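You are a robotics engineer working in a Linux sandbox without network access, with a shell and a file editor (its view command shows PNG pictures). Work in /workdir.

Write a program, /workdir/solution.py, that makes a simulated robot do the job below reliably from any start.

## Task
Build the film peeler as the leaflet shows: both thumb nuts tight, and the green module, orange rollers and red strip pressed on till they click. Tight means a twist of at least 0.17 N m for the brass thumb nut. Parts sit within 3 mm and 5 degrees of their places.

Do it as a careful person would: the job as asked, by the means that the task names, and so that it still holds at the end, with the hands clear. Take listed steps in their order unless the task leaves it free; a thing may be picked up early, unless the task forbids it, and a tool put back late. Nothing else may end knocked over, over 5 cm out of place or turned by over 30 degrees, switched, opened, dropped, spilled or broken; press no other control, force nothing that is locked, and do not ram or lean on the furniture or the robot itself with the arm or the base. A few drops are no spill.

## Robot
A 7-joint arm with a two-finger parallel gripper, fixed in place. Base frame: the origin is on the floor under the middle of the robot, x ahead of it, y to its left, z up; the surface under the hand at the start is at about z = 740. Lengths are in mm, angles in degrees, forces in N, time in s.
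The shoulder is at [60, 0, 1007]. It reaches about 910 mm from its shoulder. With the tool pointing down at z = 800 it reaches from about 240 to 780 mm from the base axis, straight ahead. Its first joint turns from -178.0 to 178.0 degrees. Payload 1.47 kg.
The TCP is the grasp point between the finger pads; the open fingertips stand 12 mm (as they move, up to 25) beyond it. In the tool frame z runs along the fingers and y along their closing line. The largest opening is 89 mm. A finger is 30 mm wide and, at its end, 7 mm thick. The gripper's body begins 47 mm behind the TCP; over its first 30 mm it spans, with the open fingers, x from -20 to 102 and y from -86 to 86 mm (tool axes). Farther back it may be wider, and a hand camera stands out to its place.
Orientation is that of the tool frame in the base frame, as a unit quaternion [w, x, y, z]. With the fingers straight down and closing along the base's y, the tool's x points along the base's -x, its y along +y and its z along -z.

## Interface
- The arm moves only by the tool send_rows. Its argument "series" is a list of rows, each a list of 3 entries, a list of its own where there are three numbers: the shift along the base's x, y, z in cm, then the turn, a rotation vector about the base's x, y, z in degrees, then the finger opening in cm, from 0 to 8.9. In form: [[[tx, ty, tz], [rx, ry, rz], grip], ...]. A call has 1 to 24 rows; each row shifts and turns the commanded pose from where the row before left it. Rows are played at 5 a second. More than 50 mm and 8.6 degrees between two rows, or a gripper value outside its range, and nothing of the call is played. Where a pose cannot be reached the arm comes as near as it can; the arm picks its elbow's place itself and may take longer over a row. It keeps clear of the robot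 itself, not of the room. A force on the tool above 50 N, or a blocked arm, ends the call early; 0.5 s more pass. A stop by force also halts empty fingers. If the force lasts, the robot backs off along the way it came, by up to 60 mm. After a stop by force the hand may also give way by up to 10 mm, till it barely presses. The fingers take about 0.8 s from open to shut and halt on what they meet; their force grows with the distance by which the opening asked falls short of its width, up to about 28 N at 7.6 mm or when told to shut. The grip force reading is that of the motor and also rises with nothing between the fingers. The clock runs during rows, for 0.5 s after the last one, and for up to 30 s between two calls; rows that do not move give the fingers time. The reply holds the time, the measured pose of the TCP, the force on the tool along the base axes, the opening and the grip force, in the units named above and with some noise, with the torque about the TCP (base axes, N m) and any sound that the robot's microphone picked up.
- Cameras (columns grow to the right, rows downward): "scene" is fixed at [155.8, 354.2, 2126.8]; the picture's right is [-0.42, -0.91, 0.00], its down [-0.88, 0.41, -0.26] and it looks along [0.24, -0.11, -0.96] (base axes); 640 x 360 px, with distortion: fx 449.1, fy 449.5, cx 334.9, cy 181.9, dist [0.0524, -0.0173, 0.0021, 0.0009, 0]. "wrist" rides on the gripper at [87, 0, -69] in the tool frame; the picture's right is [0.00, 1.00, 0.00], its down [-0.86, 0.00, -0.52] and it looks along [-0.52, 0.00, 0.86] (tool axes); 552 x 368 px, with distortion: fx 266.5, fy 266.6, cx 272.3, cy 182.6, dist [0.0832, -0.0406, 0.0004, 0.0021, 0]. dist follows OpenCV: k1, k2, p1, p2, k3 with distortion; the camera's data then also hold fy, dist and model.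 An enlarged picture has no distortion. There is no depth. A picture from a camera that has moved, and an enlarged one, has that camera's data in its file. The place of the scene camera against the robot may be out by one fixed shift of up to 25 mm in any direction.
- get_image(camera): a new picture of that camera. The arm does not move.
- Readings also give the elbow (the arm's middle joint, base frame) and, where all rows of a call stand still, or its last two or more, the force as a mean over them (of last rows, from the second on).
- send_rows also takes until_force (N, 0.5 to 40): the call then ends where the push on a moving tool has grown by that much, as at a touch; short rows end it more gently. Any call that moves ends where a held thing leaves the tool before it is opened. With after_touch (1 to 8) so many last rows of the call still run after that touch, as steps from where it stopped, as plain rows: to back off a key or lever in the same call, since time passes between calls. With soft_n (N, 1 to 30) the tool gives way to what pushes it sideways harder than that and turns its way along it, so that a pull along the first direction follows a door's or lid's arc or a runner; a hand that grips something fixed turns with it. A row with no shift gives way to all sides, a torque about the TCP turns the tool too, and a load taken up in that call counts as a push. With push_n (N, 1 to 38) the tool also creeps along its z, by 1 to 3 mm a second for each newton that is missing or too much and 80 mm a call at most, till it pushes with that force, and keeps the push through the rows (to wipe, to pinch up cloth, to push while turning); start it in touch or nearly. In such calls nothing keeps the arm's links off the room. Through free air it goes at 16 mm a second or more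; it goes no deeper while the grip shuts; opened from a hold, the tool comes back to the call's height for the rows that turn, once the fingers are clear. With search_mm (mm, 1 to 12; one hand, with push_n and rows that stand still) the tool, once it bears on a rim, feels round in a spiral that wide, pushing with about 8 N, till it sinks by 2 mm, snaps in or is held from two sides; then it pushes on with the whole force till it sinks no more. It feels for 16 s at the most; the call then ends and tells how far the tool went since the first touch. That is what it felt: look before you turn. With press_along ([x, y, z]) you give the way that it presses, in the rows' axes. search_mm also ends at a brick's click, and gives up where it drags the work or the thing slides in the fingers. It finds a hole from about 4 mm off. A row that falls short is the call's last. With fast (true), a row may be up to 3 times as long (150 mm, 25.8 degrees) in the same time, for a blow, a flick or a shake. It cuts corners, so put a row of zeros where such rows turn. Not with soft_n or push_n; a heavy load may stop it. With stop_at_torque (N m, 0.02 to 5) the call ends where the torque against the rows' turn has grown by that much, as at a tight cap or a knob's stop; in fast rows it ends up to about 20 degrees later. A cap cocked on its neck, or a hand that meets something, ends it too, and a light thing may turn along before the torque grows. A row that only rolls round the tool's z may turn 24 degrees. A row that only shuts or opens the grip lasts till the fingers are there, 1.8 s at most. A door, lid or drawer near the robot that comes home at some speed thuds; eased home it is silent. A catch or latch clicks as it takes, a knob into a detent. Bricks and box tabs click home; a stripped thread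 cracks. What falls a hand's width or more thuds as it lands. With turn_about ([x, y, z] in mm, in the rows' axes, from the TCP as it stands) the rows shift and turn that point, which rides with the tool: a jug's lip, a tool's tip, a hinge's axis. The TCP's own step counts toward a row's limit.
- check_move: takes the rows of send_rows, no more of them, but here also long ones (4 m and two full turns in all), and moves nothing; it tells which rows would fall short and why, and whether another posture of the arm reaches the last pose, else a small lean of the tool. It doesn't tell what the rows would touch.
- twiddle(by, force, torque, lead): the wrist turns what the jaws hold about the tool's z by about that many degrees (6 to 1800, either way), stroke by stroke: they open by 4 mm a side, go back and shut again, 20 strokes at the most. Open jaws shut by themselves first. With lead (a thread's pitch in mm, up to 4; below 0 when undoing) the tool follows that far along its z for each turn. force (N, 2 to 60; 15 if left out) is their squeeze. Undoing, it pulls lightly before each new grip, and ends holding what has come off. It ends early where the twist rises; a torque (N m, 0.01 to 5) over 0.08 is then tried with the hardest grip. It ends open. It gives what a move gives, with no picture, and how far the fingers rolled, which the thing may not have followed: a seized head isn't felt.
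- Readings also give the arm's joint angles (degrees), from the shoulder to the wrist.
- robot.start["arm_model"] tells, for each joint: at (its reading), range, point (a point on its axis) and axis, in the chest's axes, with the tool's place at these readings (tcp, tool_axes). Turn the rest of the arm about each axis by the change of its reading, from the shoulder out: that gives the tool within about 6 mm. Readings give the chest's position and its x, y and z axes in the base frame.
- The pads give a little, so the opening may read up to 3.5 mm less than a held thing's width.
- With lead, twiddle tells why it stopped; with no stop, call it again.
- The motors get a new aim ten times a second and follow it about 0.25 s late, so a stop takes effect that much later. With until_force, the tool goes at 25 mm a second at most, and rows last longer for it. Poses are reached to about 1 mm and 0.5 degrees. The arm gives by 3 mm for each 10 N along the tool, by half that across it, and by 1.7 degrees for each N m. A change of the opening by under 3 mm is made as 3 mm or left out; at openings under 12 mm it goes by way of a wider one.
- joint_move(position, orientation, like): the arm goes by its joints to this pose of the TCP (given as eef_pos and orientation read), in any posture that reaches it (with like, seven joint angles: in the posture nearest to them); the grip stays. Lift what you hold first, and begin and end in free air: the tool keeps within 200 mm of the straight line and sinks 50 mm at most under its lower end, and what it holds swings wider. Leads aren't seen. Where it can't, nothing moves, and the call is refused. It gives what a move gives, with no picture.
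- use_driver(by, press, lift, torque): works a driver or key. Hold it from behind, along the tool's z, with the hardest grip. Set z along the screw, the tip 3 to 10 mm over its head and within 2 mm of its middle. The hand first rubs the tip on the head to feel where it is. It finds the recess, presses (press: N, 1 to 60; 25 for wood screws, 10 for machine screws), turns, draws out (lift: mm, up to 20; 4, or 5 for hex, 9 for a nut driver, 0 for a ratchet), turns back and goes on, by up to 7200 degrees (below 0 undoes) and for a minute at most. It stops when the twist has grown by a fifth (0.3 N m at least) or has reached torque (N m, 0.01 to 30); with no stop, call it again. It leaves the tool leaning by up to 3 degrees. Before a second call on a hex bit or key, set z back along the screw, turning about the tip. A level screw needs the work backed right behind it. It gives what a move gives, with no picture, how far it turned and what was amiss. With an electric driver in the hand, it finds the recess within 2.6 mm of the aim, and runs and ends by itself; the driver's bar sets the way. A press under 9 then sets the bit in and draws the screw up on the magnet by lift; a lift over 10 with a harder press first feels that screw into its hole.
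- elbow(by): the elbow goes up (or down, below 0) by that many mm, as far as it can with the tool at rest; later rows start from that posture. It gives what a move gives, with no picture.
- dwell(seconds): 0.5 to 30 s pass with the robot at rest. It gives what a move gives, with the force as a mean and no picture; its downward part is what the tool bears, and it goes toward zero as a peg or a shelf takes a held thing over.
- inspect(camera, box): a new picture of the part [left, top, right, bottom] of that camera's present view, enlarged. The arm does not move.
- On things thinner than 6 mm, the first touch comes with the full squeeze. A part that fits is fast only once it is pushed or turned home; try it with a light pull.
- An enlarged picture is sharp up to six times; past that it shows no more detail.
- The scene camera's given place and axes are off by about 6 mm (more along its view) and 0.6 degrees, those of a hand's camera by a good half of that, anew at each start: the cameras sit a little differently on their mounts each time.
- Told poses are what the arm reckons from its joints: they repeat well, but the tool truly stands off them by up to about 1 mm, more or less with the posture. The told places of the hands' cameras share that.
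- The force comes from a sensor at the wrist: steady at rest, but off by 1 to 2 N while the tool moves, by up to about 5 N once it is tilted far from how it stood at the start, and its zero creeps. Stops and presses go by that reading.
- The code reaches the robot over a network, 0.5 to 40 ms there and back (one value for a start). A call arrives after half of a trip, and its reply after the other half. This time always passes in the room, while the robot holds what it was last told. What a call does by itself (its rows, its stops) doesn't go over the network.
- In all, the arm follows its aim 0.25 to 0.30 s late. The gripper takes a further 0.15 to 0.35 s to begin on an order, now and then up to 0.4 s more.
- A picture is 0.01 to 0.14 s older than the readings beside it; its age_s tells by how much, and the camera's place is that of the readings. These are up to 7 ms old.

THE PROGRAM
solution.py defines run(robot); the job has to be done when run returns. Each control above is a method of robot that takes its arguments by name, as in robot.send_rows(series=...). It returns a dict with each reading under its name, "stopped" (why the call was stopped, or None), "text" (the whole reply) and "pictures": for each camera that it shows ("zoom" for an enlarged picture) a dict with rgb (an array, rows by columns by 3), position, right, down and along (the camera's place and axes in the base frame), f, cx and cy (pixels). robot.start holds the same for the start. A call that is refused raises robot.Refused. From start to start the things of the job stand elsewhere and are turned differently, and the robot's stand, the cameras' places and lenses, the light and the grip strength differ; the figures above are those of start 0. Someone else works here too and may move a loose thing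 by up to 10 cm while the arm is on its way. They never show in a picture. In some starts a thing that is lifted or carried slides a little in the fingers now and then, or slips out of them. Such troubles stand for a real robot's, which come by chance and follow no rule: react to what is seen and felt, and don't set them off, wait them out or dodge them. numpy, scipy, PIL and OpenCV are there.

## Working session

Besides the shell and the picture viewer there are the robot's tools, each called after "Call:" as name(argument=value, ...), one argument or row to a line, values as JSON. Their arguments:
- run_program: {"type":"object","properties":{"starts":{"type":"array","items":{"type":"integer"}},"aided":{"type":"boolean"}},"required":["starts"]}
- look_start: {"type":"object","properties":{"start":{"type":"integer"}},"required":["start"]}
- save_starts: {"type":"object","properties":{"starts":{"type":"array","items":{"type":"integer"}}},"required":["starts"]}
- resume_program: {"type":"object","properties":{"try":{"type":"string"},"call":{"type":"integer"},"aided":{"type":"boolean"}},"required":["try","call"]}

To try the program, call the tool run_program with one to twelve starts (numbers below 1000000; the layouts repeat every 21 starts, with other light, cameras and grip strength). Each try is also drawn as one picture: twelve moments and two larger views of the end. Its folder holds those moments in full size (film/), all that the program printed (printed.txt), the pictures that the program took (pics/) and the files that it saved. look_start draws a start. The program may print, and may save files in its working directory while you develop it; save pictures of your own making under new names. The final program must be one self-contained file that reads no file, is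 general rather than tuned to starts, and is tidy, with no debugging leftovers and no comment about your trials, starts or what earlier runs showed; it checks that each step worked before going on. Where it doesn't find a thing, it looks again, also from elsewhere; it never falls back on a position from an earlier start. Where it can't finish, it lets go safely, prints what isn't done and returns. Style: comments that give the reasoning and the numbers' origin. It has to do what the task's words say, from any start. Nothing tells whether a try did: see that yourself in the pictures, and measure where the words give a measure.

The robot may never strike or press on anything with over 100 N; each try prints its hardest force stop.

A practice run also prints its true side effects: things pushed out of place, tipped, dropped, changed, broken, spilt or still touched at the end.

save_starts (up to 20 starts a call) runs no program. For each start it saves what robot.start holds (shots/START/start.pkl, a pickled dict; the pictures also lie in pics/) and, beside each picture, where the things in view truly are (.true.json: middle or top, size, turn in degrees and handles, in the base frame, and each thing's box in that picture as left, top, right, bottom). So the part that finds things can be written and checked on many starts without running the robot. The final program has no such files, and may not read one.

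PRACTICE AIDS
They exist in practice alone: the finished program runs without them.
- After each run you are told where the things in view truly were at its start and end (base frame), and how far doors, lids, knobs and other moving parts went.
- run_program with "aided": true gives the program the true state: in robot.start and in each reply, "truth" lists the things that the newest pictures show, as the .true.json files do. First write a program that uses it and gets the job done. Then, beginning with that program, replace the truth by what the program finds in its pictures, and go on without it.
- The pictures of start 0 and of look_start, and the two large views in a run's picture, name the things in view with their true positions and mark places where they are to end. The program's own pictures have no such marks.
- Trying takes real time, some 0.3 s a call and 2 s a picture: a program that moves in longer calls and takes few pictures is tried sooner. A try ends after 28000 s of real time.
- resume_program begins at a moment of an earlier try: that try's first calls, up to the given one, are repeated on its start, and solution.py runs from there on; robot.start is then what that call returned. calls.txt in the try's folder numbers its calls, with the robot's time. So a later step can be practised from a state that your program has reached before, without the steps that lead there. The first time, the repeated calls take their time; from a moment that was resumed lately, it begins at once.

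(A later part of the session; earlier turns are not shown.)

```bash
cd /workdir; cat src/a_geom.py src/b_parts.py
```

```text
import itertools
import re
from contextlib import suppress
from dataclasses import dataclass, replace
from functools import cached_property, lru_cache

import cv2
import numpy as np
from scipy.ndimage import maximum_filter1d
from scipy.optimize import least_squares
from scipy.spatial.transform import Rotation


# ---------------------------------------------------------------------------
# Poses are 4 x 4 matrices; lengths are in mm, angles in degrees.
# ---------------------------------------------------------------------------

def pose(at=(0, 0, 0), rot=None):
    matrix = np.eye(4)
    matrix[:3, 3] = at
    if rot is not None:
        matrix[:3, :3] = rot
    return matrix


def spin(vector):
    """Rotation matrix of a rotation vector in degrees."""
    return cv2.Rodrigues(np.radians(np.asarray(vector, float)))[0]


def turn_of(rot):
    """Rotation vector, in degrees, of a rotation matrix."""
    return Rotation.from_matrix(rot).as_rotvec(degrees=True)


def flat(x, y, z, yaw=0.0):
    return pose((x, y, z), spin((0, 0, yaw)))


def nudge(six):
    """Pose of a shift and a rotation vector."""
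    return pose(six[:3], spin(six[3:]))


def inv(matrix):
    rot = matrix[:3, :3].T
    return pose(-rot @ matrix[:3, 3], rot)


def apply(matrix, points):
    return np.asarray(points, float) @ matrix[:3, :3].T + matrix[:3, 3]


def yaw_of(matrix):
    return np.degrees(np.arctan2(matrix[1, 0], matrix[0, 0]))


def lean_of(matrix):
    """Angle between a pose's z and the z of the frame that it is given in."""
    return np.degrees(np.arccos(np.clip(matrix[2, 2], -1, 1)))


def angle_between(one, other):
    """The turn that leads from one pose to the other."""
    cosine = ((one[:3, :3] * other[:3, :3]).sum() - 1) / 2
    return np.degrees(np.arccos(np.clip(cosine, -1, 1)))


def apart(one, other):
    return norm(one[:3, 3] - other[:3, 3])


def wrap(angle, period=360.0):
    return (angle + period / 2) % period - period / 2


def norm(vector):
    return float(np.linalg.norm(vector))


def unit(vector):
    return vector / max(norm(vector), 1e-9)


# ---------------------------------------------------------------------------
# Shapes: convex solids (what hides and what collides) and edges (what is seen).
# ---------------------------------------------------------------------------

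def rectangle(x, y, width, depth):
    return np.array([[-1, -1], [1, -1], [1, 1], [-1, 1]]) * [width / 2, depth / 2] + [x, y]


def polygon(x, y, radius, sides):
    angles = (np.arange(sides) + 0.5) * 2 * np.pi / sides
    return np.c_[np.cos(angles), np.sin(angles)] * radius + [x, y]


# Directions spread evenly over the sphere, about 15 degrees apart (a Fibonacci spiral).
DIRECTIONS = np.array([spin((0, 0, 137.508 * i)) @ (np.sqrt(1 - z * z), 0, z)
                       for i, z in enumerate(np.linspace(-0.995, 0.995, 200))])


class Solid:
    """A convex outline (counter-clockwise) drawn up from z0 to z1."""

    def __init__(self, outline, z0, z1, colour):
        outline = np.asarray(outline, float)
        self.colour = colour
        self.corners = np.vstack([np.c_[outline, np.full(len(outline), z)] for z in (z0, z1)])
        sides = np.roll(outline, -1, 0) - outline
        outward = np.c_[sides[:, 1], -sides[:, 0]] / np.linalg.norm(sides, axis=1)[:, None]
        self.normals = np.vstack([np.c_[outward, np.zeros(len(outline))], [0, 0, -1], [0, 0, 1]])
        self.offsets = np.r_[(outward * outline).sum(1), -z0, z1]

    def wire(self, step):
        """Points along all edges."""
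        low, high = np.split(self.corners, 2)
        ends = zip(np.vstack([low, high, low]),
                   np.vstack([np.roll(low, 1, 0), np.roll(high, 1, 0), high]))
        return np.vstack([np.linspace(a, b, int(norm(b - a) / step) + 1, endpoint=False)
                          for a, b in ends])

    def gap(self, points):
        """Roughly the points' distances from the solid; below 0 inside."""
        return (points @ self.normals.T - self.offsets).max(1)

    def hides(self, points, eye, margin):
        """Which sight lines from the points to the eye cross the solid, grown by margin."""
        start = points @ self.normals.T - (self.offsets + margin)
        rate = (eye - points) @ self.normals.T
        cut = -start / np.where(np.abs(rate) < 1e-9, 1e-9, rate)
        enter = np.where(rate <= -1e-9, cut, 0).max(1)
        leave = np.where(rate > -1e-9, cut, 1).min(1)
        return enter < leave


class Shape:
    """Solids and edges of one thing; z = 0 is the face that it stands on."""

    def __init__(self, step=2.0):
        self.step = step
        self.solids, self.shafts = [], []
        self.points, self.tangents = np.zeros((0, 3)), np.zeros((0, 3))

    def _add(self, points, tangents):
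        self.points = np.vstack([self.points, points])
        self.tangents = np.vstack([self.tangents, np.broadcast_to(tangents, points.shape)])

    def line(self, a, b, trim=1.0):
        """A straight edge, less trim at both ends, where corners are rounded or blurred."""
        a, b = np.asarray(a, float), np.asarray(b, float)
        length = norm(b - a)
        count = max(1, int((length - 2 * trim) / self.step + 0.63))
        along = trim + (np.arange(count) + 0.5) / count * (length - 2 * trim)
        self._add(a + along[:, None] * (b - a) / length, (b - a) / length)

    def rim(self, outline, z, trim=1.0):
        for a, b in zip(outline, np.roll(outline, -1, 0)):
            self.line([*a, z], [*b, z], trim)

    def circle(self, x, y, radius, *heights):
        count = 12 if radius < 3.7 else 24
        spokes = polygon(0, 0, 1, count)
        for z in heights:
            self._add(np.c_[spokes * radius + [x, y], np.full(count, z)],
                      np.c_[-spokes[:, 1], spokes[:, 0], np.zeros(count)])

    def block(self, outline, z0, z1, colour, rims=(), uprights=False, trim=1.0):
        self.solids.append(Solid(outline, z0, z1, colour))
        for z in rims:
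            self.rim(outline, z, trim)
        if uprights:
            for corner in outline:
                self.line([*corner, z0], [*corner, z1])

    def drum(self, x, y, radius, z0, z1, colour, rims=(), flanks=True):
        self.solids.append(Solid(polygon(x, y, radius, 12), z0, z1, colour))
        self.circle(x, y, radius, *rims)
        if flanks:
            self.shafts.append((x, y, radius, z0, z1))

    def edges(self, eye):
        """Points and tangents of all edges, with the drums' flanks as seen from eye."""
        points, tangents = [self.points], [self.tangents]
        for x, y, radius, z0, z1 in self.shafts:
            distance = norm(eye[:2] - [x, y])
            if distance < 3 * radius:
                continue
            count = max(1, int((z1 - z0) / self.step - 0.37))
            heights = z0 + 1 + (np.arange(count) + 0.5) / count * (z1 - z0 - 2)
            for side in (-1, 1):
                angle = np.arctan2(eye[1] - y, eye[0] - x) + side * np.arccos(radius / distance)
                foot = [x + radius * np.cos(angle), y + radius * np.sin(angle)]
                points.append(np.c_[np.tile(foot, (count, 1)), heights])
                tangents.append(np.tile([0.0, 0.0, 1.0], (count, 1)))
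        return np.vstack(points), np.vstack(tangents)

    def hides(self, points, eye, margin):
        hidden = np.zeros(len(points), bool)
        for solid in self.solids:
            hidden |= solid.hides(points, eye, margin)
        return hidden

    def gap(self, points):
        return min((solid.gap(points).min() for solid in self.solids if len(points)),
                   default=np.inf)

    @cached_property
    def corners(self):
        return np.vstack([solid.corners for solid in self.solids])

    @cached_property
    def wire(self):
        return np.vstack([solid.wire(2 * self.step) for solid in self.solids])

    @cached_property
    def filling(self):
        """Some 40 points spread through the solids, mostly near their faces."""
        random = np.random.default_rng(0)
        volumes = np.array([np.ptp(solid.corners, axis=0).prod() for solid in self.solids])
        chosen = [self.solids[i].corners for i in random.choice(len(volumes), 40, p=volumes / volumes.sum())]
        return np.array([random.dirichlet(np.full(len(c), 1.2 / len(c))) @ c for c in chosen])

    @cached_property
    def aspects(self):
        """For each of DIRECTIONS, 80 edge points that show from there, and their tangents."""
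        table = []
        for eye in 300 * DIRECTIONS:
            points, tangents = self.edges(eye)
            seen = np.flatnonzero(~self.hides(points, eye, -0.3))
            seen = seen[np.linspace(0, len(seen) - 1, 80).astype(int)]
            table.append((points[seen], tangents[seen]))
        return np.array(table).swapaxes(0, 1)

    @cached_property
    def bounds(self):
        return self.corners.min(0), self.corners.max(0)

    @cached_property
    def size(self):
        return self.bounds[1] - self.bounds[0]


def distance(a, b, limit=20.0):
    """The gap between two bodies, each a shape and its pose, as far as it is under limit."""
    gaps = [limit]
    for (one, place), (other, frame) in ((a, b), (b, a)):
        points = apply(inv(frame) @ place, one.wire)
        low, high = other.bounds
        gaps.append(other.gap(points[((points > low - limit) & (points < high + limit)).all(1)]))
    return min(gaps)


# ---------------------------------------------------------------------------
# The peeler. Its frame lies in the middle of the base plate's top, with x from
# lane 1 to lane 4 and y towards the plug. Every part is described in the axes
# that it has once fitted. Sizes were measured in enlarged pictures.
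# ---------------------------------------------------------------------------

PLATE = 16.0                                    # the plate's top above the table
LANES = 36.7 * np.array([-1.5, -0.5, 0.5, 1.5])
POST_Y, PIN_TOP, POST_TOP = 5.55, 56.7, 28.0
STUDS, STUD_Y, STUD_TOP = (-90.0, 90.0), -36.9, 43.7
PLUG_Y, PLUG_TOP = 43.05, 7.0
FRAME_Y, FRAME_TOP = -26.6, 12.0
SHAFT_Y, SHAFT_TOP = 8.0, 34.0


def base_shape():
    shape = Shape(3.0)
    shape.block(rectangle(0, 0, 210, 116), -PLATE, -1, "pale")
    shape.rim(rectangle(0, 0, 211.5, 117.45), -1.15, trim=3)        # the edge is rounded
    for x in LANES:
        shape.drum(x, POST_Y, 8.2, 0, POST_TOP - 8, None, flanks=False)
        shape.drum(x, POST_Y, 7.55, POST_TOP - 8, POST_TOP, None, rims=[POST_TOP], flanks=False)
        shape.drum(x, POST_Y, 2.9, POST_TOP, PIN_TOP - 1.5, None)
    for x in STUDS:
        shape.drum(x, STUD_Y, 2.95, 0, STUD_TOP - 1.5, None)
        shape.circle(np.sign(x) * 96.15, 49.1, 2.9, -0.5)
    plug = np.array([[-15.95, -4.6], [15.95, -4.6], [19.7, 4.6], [-19.7, 4.6]]) + [0, PLUG_Y]
    shape.block(plug, 0, PLUG_TOP, "black", rims=[PLUG_TOP])
    return shape


def module_shape():
    shape = Shape()
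    shape.block(rectangle(0, 0, 49.6, 21.65), 0, 12, "black", rims=[1.5])
    shape.block(rectangle(0, 0, 49.5, 24.35), 12, 14, "green", rims=[14], trim=2)
    shape.block(rectangle(-2.5, 0, 12.9, 10.4), 14, 16, "black", rims=[16])
    shape.drum(14.8, 0, 5.95, 14, 18.75, "brass", rims=[18.75], flanks=False)
    shape.drum(14.8, 0, 5.25, 18.75, 20, "brass", rims=[20], flanks=False)
    shape.drum(-16.8, 2, 3.95, 14, 19.6, None, rims=[19.6], flanks=False)
    return shape


def frame_shape():
    shape = Shape(2.5)
    sides = [-100.6, *(x + side * 9.7 for x in LANES for side in (-1, 1)), 100.6]
    for left, right in zip(sides[::2], sides[1::2]):
        shape.block(rectangle((left + right) / 2, 0, right - left, 43.3), 0, FRAME_TOP, "black")
    for y in (-19.15, 19.15):
        shape.block(rectangle(0, y, 201.2, 5), 0, FRAME_TOP, "black")
    for z in (0.5, FRAME_TOP):
        shape.rim(rectangle(0, 0, 201.2, 43.3), z, trim=4)
        for x in LANES:
            shape.rim(rectangle(x, 0, 19.4, 33.3), z, trim=2)
    for x in (-89.4, 89.4):
        shape.drum(x, -9.5, 8.8, FRAME_TOP, 24, "black", rims=[24])
        shape.circle(x, -9.5, 3.7, 0, 24)
    return shape


def servo_shape():
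    shape = Shape()
    outline = rectangle(0, 0, 17.9, 31.1)
    shape.block(outline, 0, 4.5, "black", rims=[0, 4.5])
    shape.block(outline, 4.5, 23.95, "blue", rims=[23.95], uprights=True)
    for x in (-9, 9):                                               # the labels
        corners = np.c_[np.full(4, x), rectangle(0, 11.6, 24, 10)]
        for a, b in zip(corners, np.roll(corners, -1, 0)):
            shape.line(a, b)
    shape.drum(0, SHAFT_Y, 6.95, 23.95, 27.3, "blue", rims=[27.3])
    shape.drum(0, SHAFT_Y, 2.7, 27.3, SHAFT_TOP, "brass", rims=[SHAFT_TOP])
    return shape


def bar_shape():
    shape = Shape(2.5)
    shape.block(rectangle(0, 0, 197, 13.6), 0, 8, "steel", rims=[0, 8], trim=2)
    for x in (-89.5, 89.5):
        shape.circle(x, 0, 3.7, 0, 8)
    return shape


def nut_shape():
    shape = Shape()
    shape.drum(0, 0, 7.2, 0, 5.1, "brass", rims=[0.3])
    shape.drum(0, 0, 12.2, 5.1, 14, "brass", rims=[5.1, 14])
    shape.circle(0, 0, 3.2, 14)
    shape.circle(0, 0, 3.5, 0)
    return shape


def pinch_shape():
    shape = Shape()
    shape.drum(0, 0, 10, 0, 2, "pale", rims=[0], flanks=False)
    shape.drum(0, 0, 12.9, 2, 11.25, "black", rims=[2, 11.25])
    shape.drum(0, 0, 10, 11.25, 12.1, "pale", rims=[12.1], flanks=False)
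    shape.drum(0, 0, 7.5, 12.1, 21, "pale", rims=[21])
    shape.circle(0, 0, 3.3, 0, 21)
    return shape


def drive_shape():
    shape = Shape()
    shape.drum(0, 0, 10.4, 0, 12.2, "orange", rims=[0.4, 12.2])
    shape.drum(0, 0, 6.95, 12.2, 19.8, "orange", rims=[19.8])
    shape.drum(0, 0, 6.05, 19.8, 21, "orange", rims=[21], flanks=False)
    shape.circle(0, 0, 3.1, 0)
    return shape


def strip_shape():
    shape = Shape(2.5)
    shape.block(rectangle(0, 0, 132.4, 13.9), 0, 10, "red", rims=[0, 10], trim=2)
    for x in LANES:
        shape.circle(x, 0, 3.65, 0)
    return shape


X, Y, Z = np.eye(3)


@dataclass(eq=False)
class Hold:
    """Two opposite faces to grip a part by, in the part's axes."""
    width: float
    at: tuple                   # a point midway between them
    axis: np.ndarray            # the closing line
    slack: float = 5.0          # room left beside each pad when open


@dataclass(eq=False)
class Kind:
    name: str
    shape: Shape
    colour: str                 # the colour that it is found by
    period: float               # it looks the same after this turn; 0 if it is round
    seats: tuple = ()           # where it belongs on the peeler
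    mouth: float = 0.0          # its underside's height where it first meets its pin or pocket
    hold: Hold = None           # for fitting it, from straight above, with the fingertips at "at"
    spares: tuple = ()          # for fetching it from an awkward place or turning it upright
    clicks: bool = False


def along(width, z, axis, end):
    """Holds across a long part, from its middle to either end."""
    return [Hold(width, (x, 0, z), axis) for x in np.linspace(-end, end, 7)]


BASE = Kind("base", base_shape(), "pale", 360)
MODULE = Kind(
    "green module", module_shape(), "green", 360, [(0, PLUG_Y + 0.8, 0)], PLUG_TOP,
    Hold(49.6, (0, 0, 4), X), [Hold(49.6, (0, 0, 9), X), Hold(24.3, (0, 0, 11), Y)], clicks=True)
# Across its width the frame cannot be fitted, as a finger would land on the posts;
# so the fingers go into the two middle pockets and take the web between them.
FRAME = Kind(
    "frame", frame_shape(), "black", 360, [(0, FRAME_Y, 0)], STUD_TOP,
    Hold(17.3, (0, 0, 2.5), X, slack=3),
    along(43.3, 6, Y, 84) + [Hold(17.3, (x, 0, 8), X, slack=3) for x in (0, -36.7, 36.7)])
# The tips stay above the frame, and the shaft faces the camera.
SERVO = Kind(
    "servo", servo_shape(), "blue", 360, [(x, FRAME_Y, 0) for x in LANES], FRAME_TOP,
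    Hold(17.9, (0, 0, 13.5), X, slack=3.5), [Hold(17.9, (0, 0, 13), X), Hold(31.1, (0, 0, 13), Y)])
BAR = Kind(
    "clamp bar", bar_shape(), "steel", 180, [(0, STUD_Y, 24)], STUD_TOP,
    Hold(13.6, (0, 0, 3), Y, slack=3), along(13.6, 4, Y, 84) + along(8, 4, Z, 84))
NUT = Kind(
    "thumb nut", nut_shape(), "brass", 0, [(x, STUD_Y, 32) for x in STUDS], STUD_TOP,
    Hold(24.4, (0, 0, 4), X), [Hold(24.4, (0, 0, 9), X), Hold(14, (0, 0, 7), Z)])
# The rollers are fitted by their hubs, since the fingers find no room between their rims.
PINCH = Kind(
    "pinch roller", pinch_shape(), "black", 0, [(x, POST_Y, POST_TOP) for x in LANES], PIN_TOP,
    Hold(15, (0, 0, 13.6), X, slack=3.5),
    [Hold(25.8, (0, 0, 7), X), Hold(15, (0, 0, 17.5), X), Hold(21, (0, 0, 10.5), Z)])
# Held 3.5 mm off centre, so that the pads' back edges clear the pinch roller.
DRIVE = Kind(
    "orange roller", drive_shape(), "orange", 0,
    [(x, FRAME_Y + SHAFT_Y, 28.8) for x in LANES], SHAFT_TOP,
    Hold(13.9, (0, -3.5, 13.6), X, slack=3.5),
    [Hold(20.8, (0, 0, 7), X), Hold(13.9, (0, 0, 17.5), X), Hold(21, (0, 0, 10.5), Z)], clicks=True)
STRIP = Kind(
    "red strip", strip_shape(), "red", 180, [(0, POST_Y, 50)], PIN_TOP,
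    Hold(13.9, (0, 0, 2.5), Y, slack=3.5), along(13.9, 5, Y, 60) + along(10, 5, Z, 60), clicks=True)
LEAFLET_ORDER = (MODULE, FRAME, SERVO, BAR, NUT, PINCH, DRIVE, STRIP)


@dataclass(eq=False)
class Thing:
    kind: Kind
    pose: np.ndarray
    score: float = 1.0          # how well the pictures bear it out, 0 to 1
    edges: int = 1              # how many edge points that rests on
    all_round: bool = False     # whether it was seen from several sides

    @property
    def evidence(self):
        """Of two attitudes with one outline, the one that also explains the holes has more."""
        return self.score + 0.45 * np.log(self.edges)

    @property
    def body(self):
        return self.kind.shape, self.pose

    @property
    def corners(self):
        return apply(self.pose, self.kind.shape.corners)

    @property
    def middle(self):
        return apply(self.pose, np.mean(self.kind.shape.bounds, axis=0))


def resting_face(kind, down):
    """The face that a part falls on when let go with down (in its own axes) pointing down:
    the one through which the plumb line from its middle leaves it."""
    axes = (X, Y, Z) if kind.period else (unit(down * [1, 1, 0] + 1e-6 * X), Z)
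    face = max(axes, key=lambda axis: abs(axis @ down) / norm(axis * kind.shape.size))
    return face * np.sign(face @ down)


def settled(thing):
    """The thing, turned about its middle till it lies on a face."""
    down, middle = -thing.pose[2, :3], np.mean(thing.kind.shape.bounds, axis=0)
    face = resting_face(thing.kind, down)
    turn = unit(np.cross(face, down)) * np.degrees(np.arccos(min(1, face @ down)))
    if thing.kind is BAR and face[2] > 0:       # it is the same either way up
        return settled(replace(thing, pose=thing.pose @ pose(2 * middle, spin(180 * X))))
    return replace(thing, pose=thing.pose @ pose(middle, spin(turn)) @ pose(-middle))
```

```bash
cd /workdir; cat src/c_hand.py src/e_arm.py src/f_room.py
```

```text
# ---------------------------------------------------------------------------
# The hand, in the tool's axes, as measured in pictures of it.
# ---------------------------------------------------------------------------

WIDEST = 89.0
PAD = 15.0                                      # half a finger's width
DOWN = np.diag([1.0, -1.0, -1.0])               # fingers down, the camera on the +x side
MOUNT = pose((86.6, 0, -68), np.array(          # the wrist camera's nominal place
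    [[0, 1, 0], [-0.8561, 0, -0.5168], [-0.5168, 0, 0.8561]]).T)


def fingertip(gap):
    """How far the tips stand beyond the TCP: they swing on 55 mm links, from 12 to 25 mm."""
    return np.sqrt(55 ** 2 - (gap / 2 - 9) ** 2) - 30.04


def attitude(heading, tilt=0.0):
    """The tool pointing down, its x along heading, then tipped so that it points that way."""
    return spin((0, 0, heading)) @ spin((0, -tilt, 0)) @ DOWN


def heading_of(tool):
    """Read from the closing line, which tilting leaves level."""
    return np.degrees(np.arctan2(tool[0, 1], -tool[1, 1]))


@lru_cache(maxsize=None)
def finger_shape(gap):
    shape, tip = Shape(), fingertip(gap)
    # Pad, its backing, the knuckle and two steps of the link: width, y from the pad's face, z.
    for width, inner, outer, top, bottom in ((2 * PAD, 0, 7, 38, 0), (18, 0, 14, 38, 7),
                                             (30, 0, 22, 70, 36), (16, 0, 37, 60, 46),
                                             (16, 0, 52, 100, 57)):
        for side in (-1, 1):
            middle = side * (gap / 2 + (inner + outer) / 2)
            shape.block(rectangle(0, middle, width, outer - inner), tip - top, tip - bottom, None)
    return shape


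@lru_cache(maxsize=None)
def hand_shape(gap):
    shape = Shape(2.5)
    shape.solids += finger_shape(gap).solids
    shape.block(rectangle(0, 0, 54, 104), -100, -47, None)      # body
    shape.block(rectangle(0, 0, 80, 110), -190, -100, None)     # body and flange
    shape.block(rectangle(-43, 0, 28, 50), -121, -82, None)     # the box at its back
    shape.block(rectangle(92, 0, 40, 30), -102, -64, None)      # camera
    shape.block(rectangle(55, 0, 50, 12), -130, -85, None)      # camera stalk
    return shape


# ---------------------------------------------------------------------------
# The arm. Its lengths are those of robot.start["arm_model"].
# ---------------------------------------------------------------------------

SHOULDER = np.array([60.0, 0.0, 1007.0])
UPPER_ARM, FOREARM = 297.7, 351.2
EASY_REACH, FULL_REACH = 639.0, 646.0           # of the 649 mm that both make when stretched


class Trouble(Exception):
    """A step did not work."""


def bearing(point):
    """The direction from the arm's first axis to a point."""
    return np.degrees(np.arctan2(point[1] - SHOULDER[1], point[0] - SHOULDER[0]))


def roll_of(tool):
    """About what the last joint has to turn, from the camera facing away from the robot."""
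    return wrap(heading_of(tool) - bearing(tool[:3, 3]))


def wrist_of(tool):
    """The wrist lies 247 mm behind the TCP and 76 mm aside, towards the shoulder."""
    ray, axis = tool[:3, 3] - SHOULDER, tool[:3, 2]
    return tool[:3, 3] - 247 * axis - 76 * unit(ray - axis * (ray @ axis))


def stretch_of(tool):
    return norm(wrist_of(tool) - SHOULDER)


def bend_of(tool):
    """About the sixth joint's angle with the elbow up; near and below 0 the wrist flips over."""
    line, span = wrist_of(tool) - SHOULDER, stretch_of(tool)
    cosine = (FOREARM ** 2 + span ** 2 - UPPER_ARM ** 2) / (2 * FOREARM * span)
    angles = np.degrees(np.arccos(np.clip([tool[:3, 2] @ line / span, cosine], -1, 1)))
    return angles[0] - angles[1] - 13           # the forearm's axis is set off by 13 degrees


def in_reach(tool, reach=EASY_REACH):
    """The wrist also keeps 130 mm off the robot's own column, and the last joint 10 degrees
    off its end."""
    line = wrist_of(tool) - SHOULDER
    return norm(line) < reach and norm(line[:2]) > 130 and abs(roll_of(tool)) < 165


def nearer(tool, by):
    return pose(-by * unit((tool[:3, 3] - SHOULDER) * [1, 1, 0])) @ tool


def drawn_in(tool):
    """The pose, brought as much nearer to the robot as it takes to reach it."""
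    return next((nearer(tool, by) for by in range(0, 300, 3)
                 if stretch_of(nearer(tool, by)) < FULL_REACH), tool)


def backed(tool, by):
    return tool @ pose((0, 0, -by))


def raised(place, by):
    return pose((0, 0, by)) @ place


def at_height(place, z):
    return raised(place, z - place[2, 3])


def between(start, goal, shares):
    """Poses on the straight line; the tool turns the way that the last joint allows."""
    swing = roll_of(goal) - roll_of(start) + bearing(goal[:3, 3]) - bearing(start[:3, 3])
    rest = turn_of(spin((0, 0, -swing)) @ goal[:3, :3] @ start[:3, :3].T)
    return [pose(start[:3, 3] + share * (goal - start)[:3, 3],
                 spin((0, 0, share * swing)) @ spin(share * rest) @ start[:3, :3])
            for share in shares]


def swung(start, goal, shares):
    """Poses on an arc round the first axis, on which the arm's posture changes the least."""
    def about(angle):
        return flat(*SHOULDER, angle) @ pose(-SHOULDER)

    turn = bearing(goal[:3, 3]) - bearing(start[:3, 3])
    return [about(share * turn) @ place
            for share, place in zip(shares, between(start, about(-turn) @ goal, shares))]


def steps_for(start, goal, shift, turn):
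    """How many steps of at most shift and turn lead from start to goal."""
    angle = 50 * angle_between(*between(start, goal, (0, 0.02)))
    return max(1, int(np.ceil(max(apart(start, goal) / shift, angle / turn))))


def eased(start, goal, speed):
    """Shares of the way that start and end gently; speed is the longest row."""
    count = steps_for(start, goal, speed / 1.6, 8 / 1.6)
    return (1 - np.cos(np.pi * np.arange(count + 1) / count)) / 2


def straight(start, goal, speed):
    return between(start, goal, eased(start, goal, speed)[1:])


class Arm:
    """Moves the tool, in the frame in which the wrist camera's places are told."""

    def __init__(self, robot):
        self.robot, self.reply = robot, robot.start
        self.camera_error = np.eye(4)
        told = self._picture(robot.start, "wrist").tool
        self.offset = np.array(robot.start["eef_pos"]) - told[:3, 3]
        self.opening = WIDEST
        self.clicks = 0                         # how many have been heard
        self._lost_track()

    @property
    def tool(self):
        w, x, y, z = self.reply["orientation"]
        return pose(self.reply["eef_pos"] - self.offset,
                    Rotation.from_quat([x, y, z, w]).as_matrix())

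    @property
    def gap(self):
        return self.reply["finger_gap"]

    @property
    def is_twisted(self):
        """Rows can leave the elbow hanging sideways or the wrist flipped, with little room left."""
        joints = self.reply["joint angles"]
        return abs(joints[2]) > 55 or abs(joints[4]) > 100 or joints[5] < -25

    def _lost_track(self):
        self.aim, self.readings = self.tool, 1

    def _keep_track(self):
        """Rows count from the commanded pose, which is not told. Readings scatter round it by
        half a millimetre, so it is reckoned from the rows and from the mean of the readings."""
        self.readings = min(self.readings + 1, 8)
        self.aim = between(self.aim, self.tool, [1 / self.readings])[0]

    def _use(self, control, **arguments):
        try:
            self.reply = getattr(self.robot, control)(**arguments)
        except self.robot.Refused as refusal:
            self._lost_track()
            raise Trouble(f"{control} was refused: {refusal}") from None
        self.clicks += bool(re.search("heard.*(snap|click)", self.reply["text"]))

    def call(self, control, **arguments):
        """Uses a control that finds its own end."""
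        self._use(control, **arguments)
        self._lost_track()
        return self.reply

    def play(self, poses, **options):
        """Sends poses as rows; returns whether a touch or the control itself ended them."""
        rows = []
        for goal in poses:
            count = steps_for(self.aim, goal, 48, 8.4)          # a row's limits
            for place in between(self.aim, goal, np.arange(1, count + 1) / count):
                rows.append([((place - self.aim)[:3, 3] / 10).tolist(),
                             turn_of(place[:3, :3] @ self.aim[:3, :3].T).tolist(),
                             self.opening / 10])
                self.aim = place
        for first in range(0, len(rows), 24):
            self._use("send_rows", series=rows[first:first + 24], **options)
            stopped, short = self.reply["stopped"], "out of reach" in self.reply["text"]
            if stopped or short or "push_n" in options:
                self._lost_track()
                if stopped and (not options or "left the tool" in stopped):
                    raise Trouble(f"the arm was {stopped.split(';')[0]}")
                if short and not stopped and apart(self.tool, poses[-1]) > 2:
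                    raise Trouble("the arm fell short")
                return bool(stopped)
        if norm(self.reply["force"]) < 6:
            self._keep_track()
        return False

    def move(self, goal, speed=45.0):
        """Straight through free air."""
        self.play(straight(self.aim, goal, speed))

    def feel(self, goal, force, speed):
        """Goes towards goal until the tool touches something; returns whether it did."""
        count = steps_for(self.aim, goal, speed, 4)
        shares = np.arange(1, count + 1) / count
        return self.play(between(self.aim, goal, shares), until_force=force)

    def push(self, force, **options):
        self.play([self.aim] * 6, push_n=force, **options)

    def grip(self, opening):
        self.opening = float(np.clip(opening, 0, WIDEST))
        self.play([self.aim] * 2)

    def unwind(self, goal):
        """To a pose in free air by the joints, with the elbow up and the wrist straight, which
        leaves the last joint the most room to both sides."""
        x, y, z, w = Rotation.from_matrix(goal[:3, :3]).as_quat()
        like = [bearing(goal[:3, 3]), 10, 0, 100, 0, 70, -roll_of(goal)]
        self.call("joint_move", position=(goal[:3, 3] + self.offset).tolist(),
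                  orientation=[w, x, y, z], like=[float(angle) for angle in like])

    def _picture(self, reply, name):
        return Picture(reply["pictures"][name], self.camera_error, self.gap)

    def picture(self):
        return self._picture(self.robot.get_image(camera="wrist"), "wrist")

    def enlarged(self, picture, points, margin):
        """An enlarged picture of points and margin mm round them, from where picture was taken."""
        corners = picture.pixels(points)
        low, high = np.clip([corners.min(0), corners.max(0)], 0, picture.size)
        wanted = (high - low + 2 * margin * picture.scale(points.mean(0))) / picture.size
        size = picture.size * np.clip(wanted.max(), 1 / 6, 1)       # sharp up to six times
        corner = np.clip((low + high - size) / 2, 0, picture.size - size)
        box = [int(value) for value in (*corner, *(corner + size))]
        return self._picture(self.robot.inspect(camera="wrist", box=box), "zoom")


WRIST = Shape(8.0)
WRIST.drum(0, 0, 110, -45, 45, None)            # its housing, 90 mm thick, juts out to one side


# ---------------------------------------------------------------------------
# What is known of the table: the peeler, the loose parts and the free space.
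# ---------------------------------------------------------------------------

LEAFLET_REACH, BENCH_REACH = 330.0, 560.0       # how far they extend to either side of the base


class Room:
    def __init__(self, base, tint):
        self.base, self.tint = base, tint
        self.level = base.pose[2, 3] - PLATE
        self.fitted, self.loose = [], []        # the poses of fitted parts are on the base
        self.views = []                         # pictures, with their pixels of bare table
        self.failures = []                      # the tool's poses in grips that did not work

    def peeler_at(self, base):
        return [base] + [Thing(part.kind, base.pose @ part.pose) for part in self.fitted]

    @property
    def peeler(self):
        return self.peeler_at(self.base)

    @property
    def things(self):
        return self.peeler + self.loose

    def vacant(self, kind):
        return [flat(*seat) for seat in kind.seats
                if not any(part.kind is kind and apart(part.pose, flat(*seat)) < 1 for part in self.fitted)]

    def loose_of(self, kind):
        return [thing for thing in self.loose if thing.kind is kind]

    def on_the_bench(self, point):
        """The parts lie round the base; things farther off belong to other work."""
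        x, y, _ = apply(inv(self.base.pose), point)
        return abs(x) < BENCH_REACH and y < 450 and point[0] > 265

    def on_the_peeler(self, point):
        x, y, _ = apply(inv(self.base.pose), point)
        return abs(x) < 112 and abs(y) < 65

    def stands(self, thing):
        """Whether a part stands upright on the table, as all do at first."""
        return lean_of(thing.pose) < 1 and abs(thing.pose[2, 3] - self.level) < 0.5

    def forget(self, thing):
        self.loose = [other for other in self.loose if other is not thing]

    def update(self, picture):
        """Strikes off the parts that have gone and enters those that stand in the picture."""
        picture.sort_colours(self.tint, self.level)
        self.strike_off(picture)
        for kind in LEAFLET_ORDER:
            for thing in detect(picture, kind, self.level):
                # Lifted a little, so that two flat things do not merely touch with their faces.
                lifted = kind.shape, raised(thing.pose, 2)
                rivals = [other for other in self.things if distance(lifted, other.body) < -1
                          or norm(thing.middle - other.middle) < 12]
                # Of two readings of one place the newer holds, unless it is clearly the worse.
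                if self.on_the_bench(thing.middle) and all(
                        other in self.loose and not other.all_round
                        and thing.score > other.score - 0.1 for other in rivals):
                    self.loose = [other for other in self.loose if other not in rivals] + [thing]

    def strike_off(self, picture):
        """Forgets the parts in whose place the picture shows bare table."""
        for thing in self.loose:
            area = (picture.paint(thing.body) > 0) & picture.open_view
            if (picture.shows(picture.pixels(thing.corners)).mean() > 0.45
                    and area.sum() > 30 and picture.colours["table"][area].mean() > 0.75):
                self.forget(thing)

    def enter(self, thing):
        """Notes a part that was found. One that needs no push or turn may have fallen into place."""
        kind = thing.kind
        for seat in self.vacant(kind) if not kind.clicks and kind is not NUT else ():
            if alike(thing, Thing(kind, self.base.pose @ seat), 2.5, 4):
                return self.fitted.append(Thing(kind, seat))
        self.loose.append(thing)

    def strangers(self, picture, kind):
        """Where patches of a part's colour lie that no known thing accounts for."""
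        patch = unexplained(picture, self.things)[kind.colour]
        scale = picture.scale(picture.onto(picture.centre[None], self.level)[0])
        patch = grow(shrink(patch, 1), 1 + 3 * scale)           # drops specks, joins pieces
        spots = []
        for contour in cv2.findContours(patch.astype(np.uint8), cv2.RETR_EXTERNAL,
                                        cv2.CHAIN_APPROX_NONE)[0]:
            middle = np.array([cv2.minAreaRect(contour)[0]])
            spot = picture.onto(middle, self.level + PLATE + 20)[0]
            if not self.on_the_peeler(spot):
                spot = picture.onto(middle, self.level + 10)[0]
            # Where the table never showed bare, the patch is of something that was always there.
            if (cv2.contourArea(contour) > 130 * scale ** 2 and self.on_the_bench(spot)
                    and self.is_free(spot[None])):
                spots.append(spot)
        return spots

    def follow_base(self, picture):
        """Finds the base anew if it is no longer where it was."""
        def fitted(place, reach):
            base = Thing(BASE, place)
            return fit([picture], base, LYING, reach, self.peeler_at(base)[1:])

        if fitted(self.base.pose, 2).score < 0.5:
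            places = [self.base.pose, *itertools.chain(*guesses(picture, BASE, self.level))]
            best = max((fitted(place, 10) for place in places), key=lambda base: base.score)
            self.base = best if best.score > 0.6 else self.base

    def carve(self, picture):
        """A sight line that ends on the table or on a known part runs through free space."""
        known = grow(picture.paint(*(thing.body for thing in self.things)) > 0, 6)
        bare = picture.colours["table"] | known & picture.open_view
        self.views.append((picture, shrink(cv2.medianBlur(bare.astype(np.uint8), 5) > 0, 3)))

    def is_free(self, points):
        """Whether points keep off all that is no part: leaflet, wall and other people's work."""
        aside = np.abs(apply(inv(self.base.pose), points)[:, 0])
        height = np.maximum(points[:, 2] - self.level, 0)
        # Beside the leaflet nothing on the bench is taller than a reel of 115 mm.
        doubtful = (aside < LEAFLET_REACH) | (aside > BENCH_REACH) | (height < 130)
        # Nothing overhangs, so a point is free if a place under it is. The leaflet even leans
        # back, by 30 degrees, of which 24 are relied on.
        for top, lean in ((90, 0), (0, 0.45 * (aside < LEAFLET_REACH))):
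            # The floor is no obstacle; the table's front strip stands in for it.
            under = np.c_[np.maximum(points[:, 0] - lean * height, 360), points[:, 1],
                          self.level + np.minimum(height, top)]
            for picture, bare in self.views:
                index = np.flatnonzero(doubtful & (under[:, 2] < picture.eye[2] - 30))
                pixels = picture.pixels(under[index])
                seen = picture.shows(pixels)
                doubtful[index[seen]] = ~bare[tuple(pixels[seen].round().astype(int).T[::-1])]
                if not doubtful.any():
                    return True
        return False

    def hand(self, tool, gap):
        """The bodies of the hand and, where a tilted tool brings it low, of the wrist."""
        hand, wrist = [(hand_shape(round(gap)), tool)], wrist_of(tool)
        return hand + [(WRIST, pose(wrist))] if wrist[2] < self.level + 140 else hand

    def clearance(self, bodies, but=None, enough=-np.inf):
        """How near bodies come to the known things, up to 20 mm; 0 outside the free space.
        The answer is final as soon as it is under enough."""
        least, things = 20.0, [thing for thing in self.things if thing is not but]
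        for shape, place in bodies:
            corners = apply(place, shape.corners)
            low, high = corners.min(0) - 20, corners.max(0) + 20
            for thing in things:
                if (thing.corners.min(0) < high).all() and (thing.corners.max(0) > low).all():
                    least = min(least, distance((shape, place), thing.body, max(least, 1.0)))
                    if least < enough:
                        return least
            if not self.is_free(apply(place, shape.wire[::3])):
                return min(least, 0.0)
        return least
```

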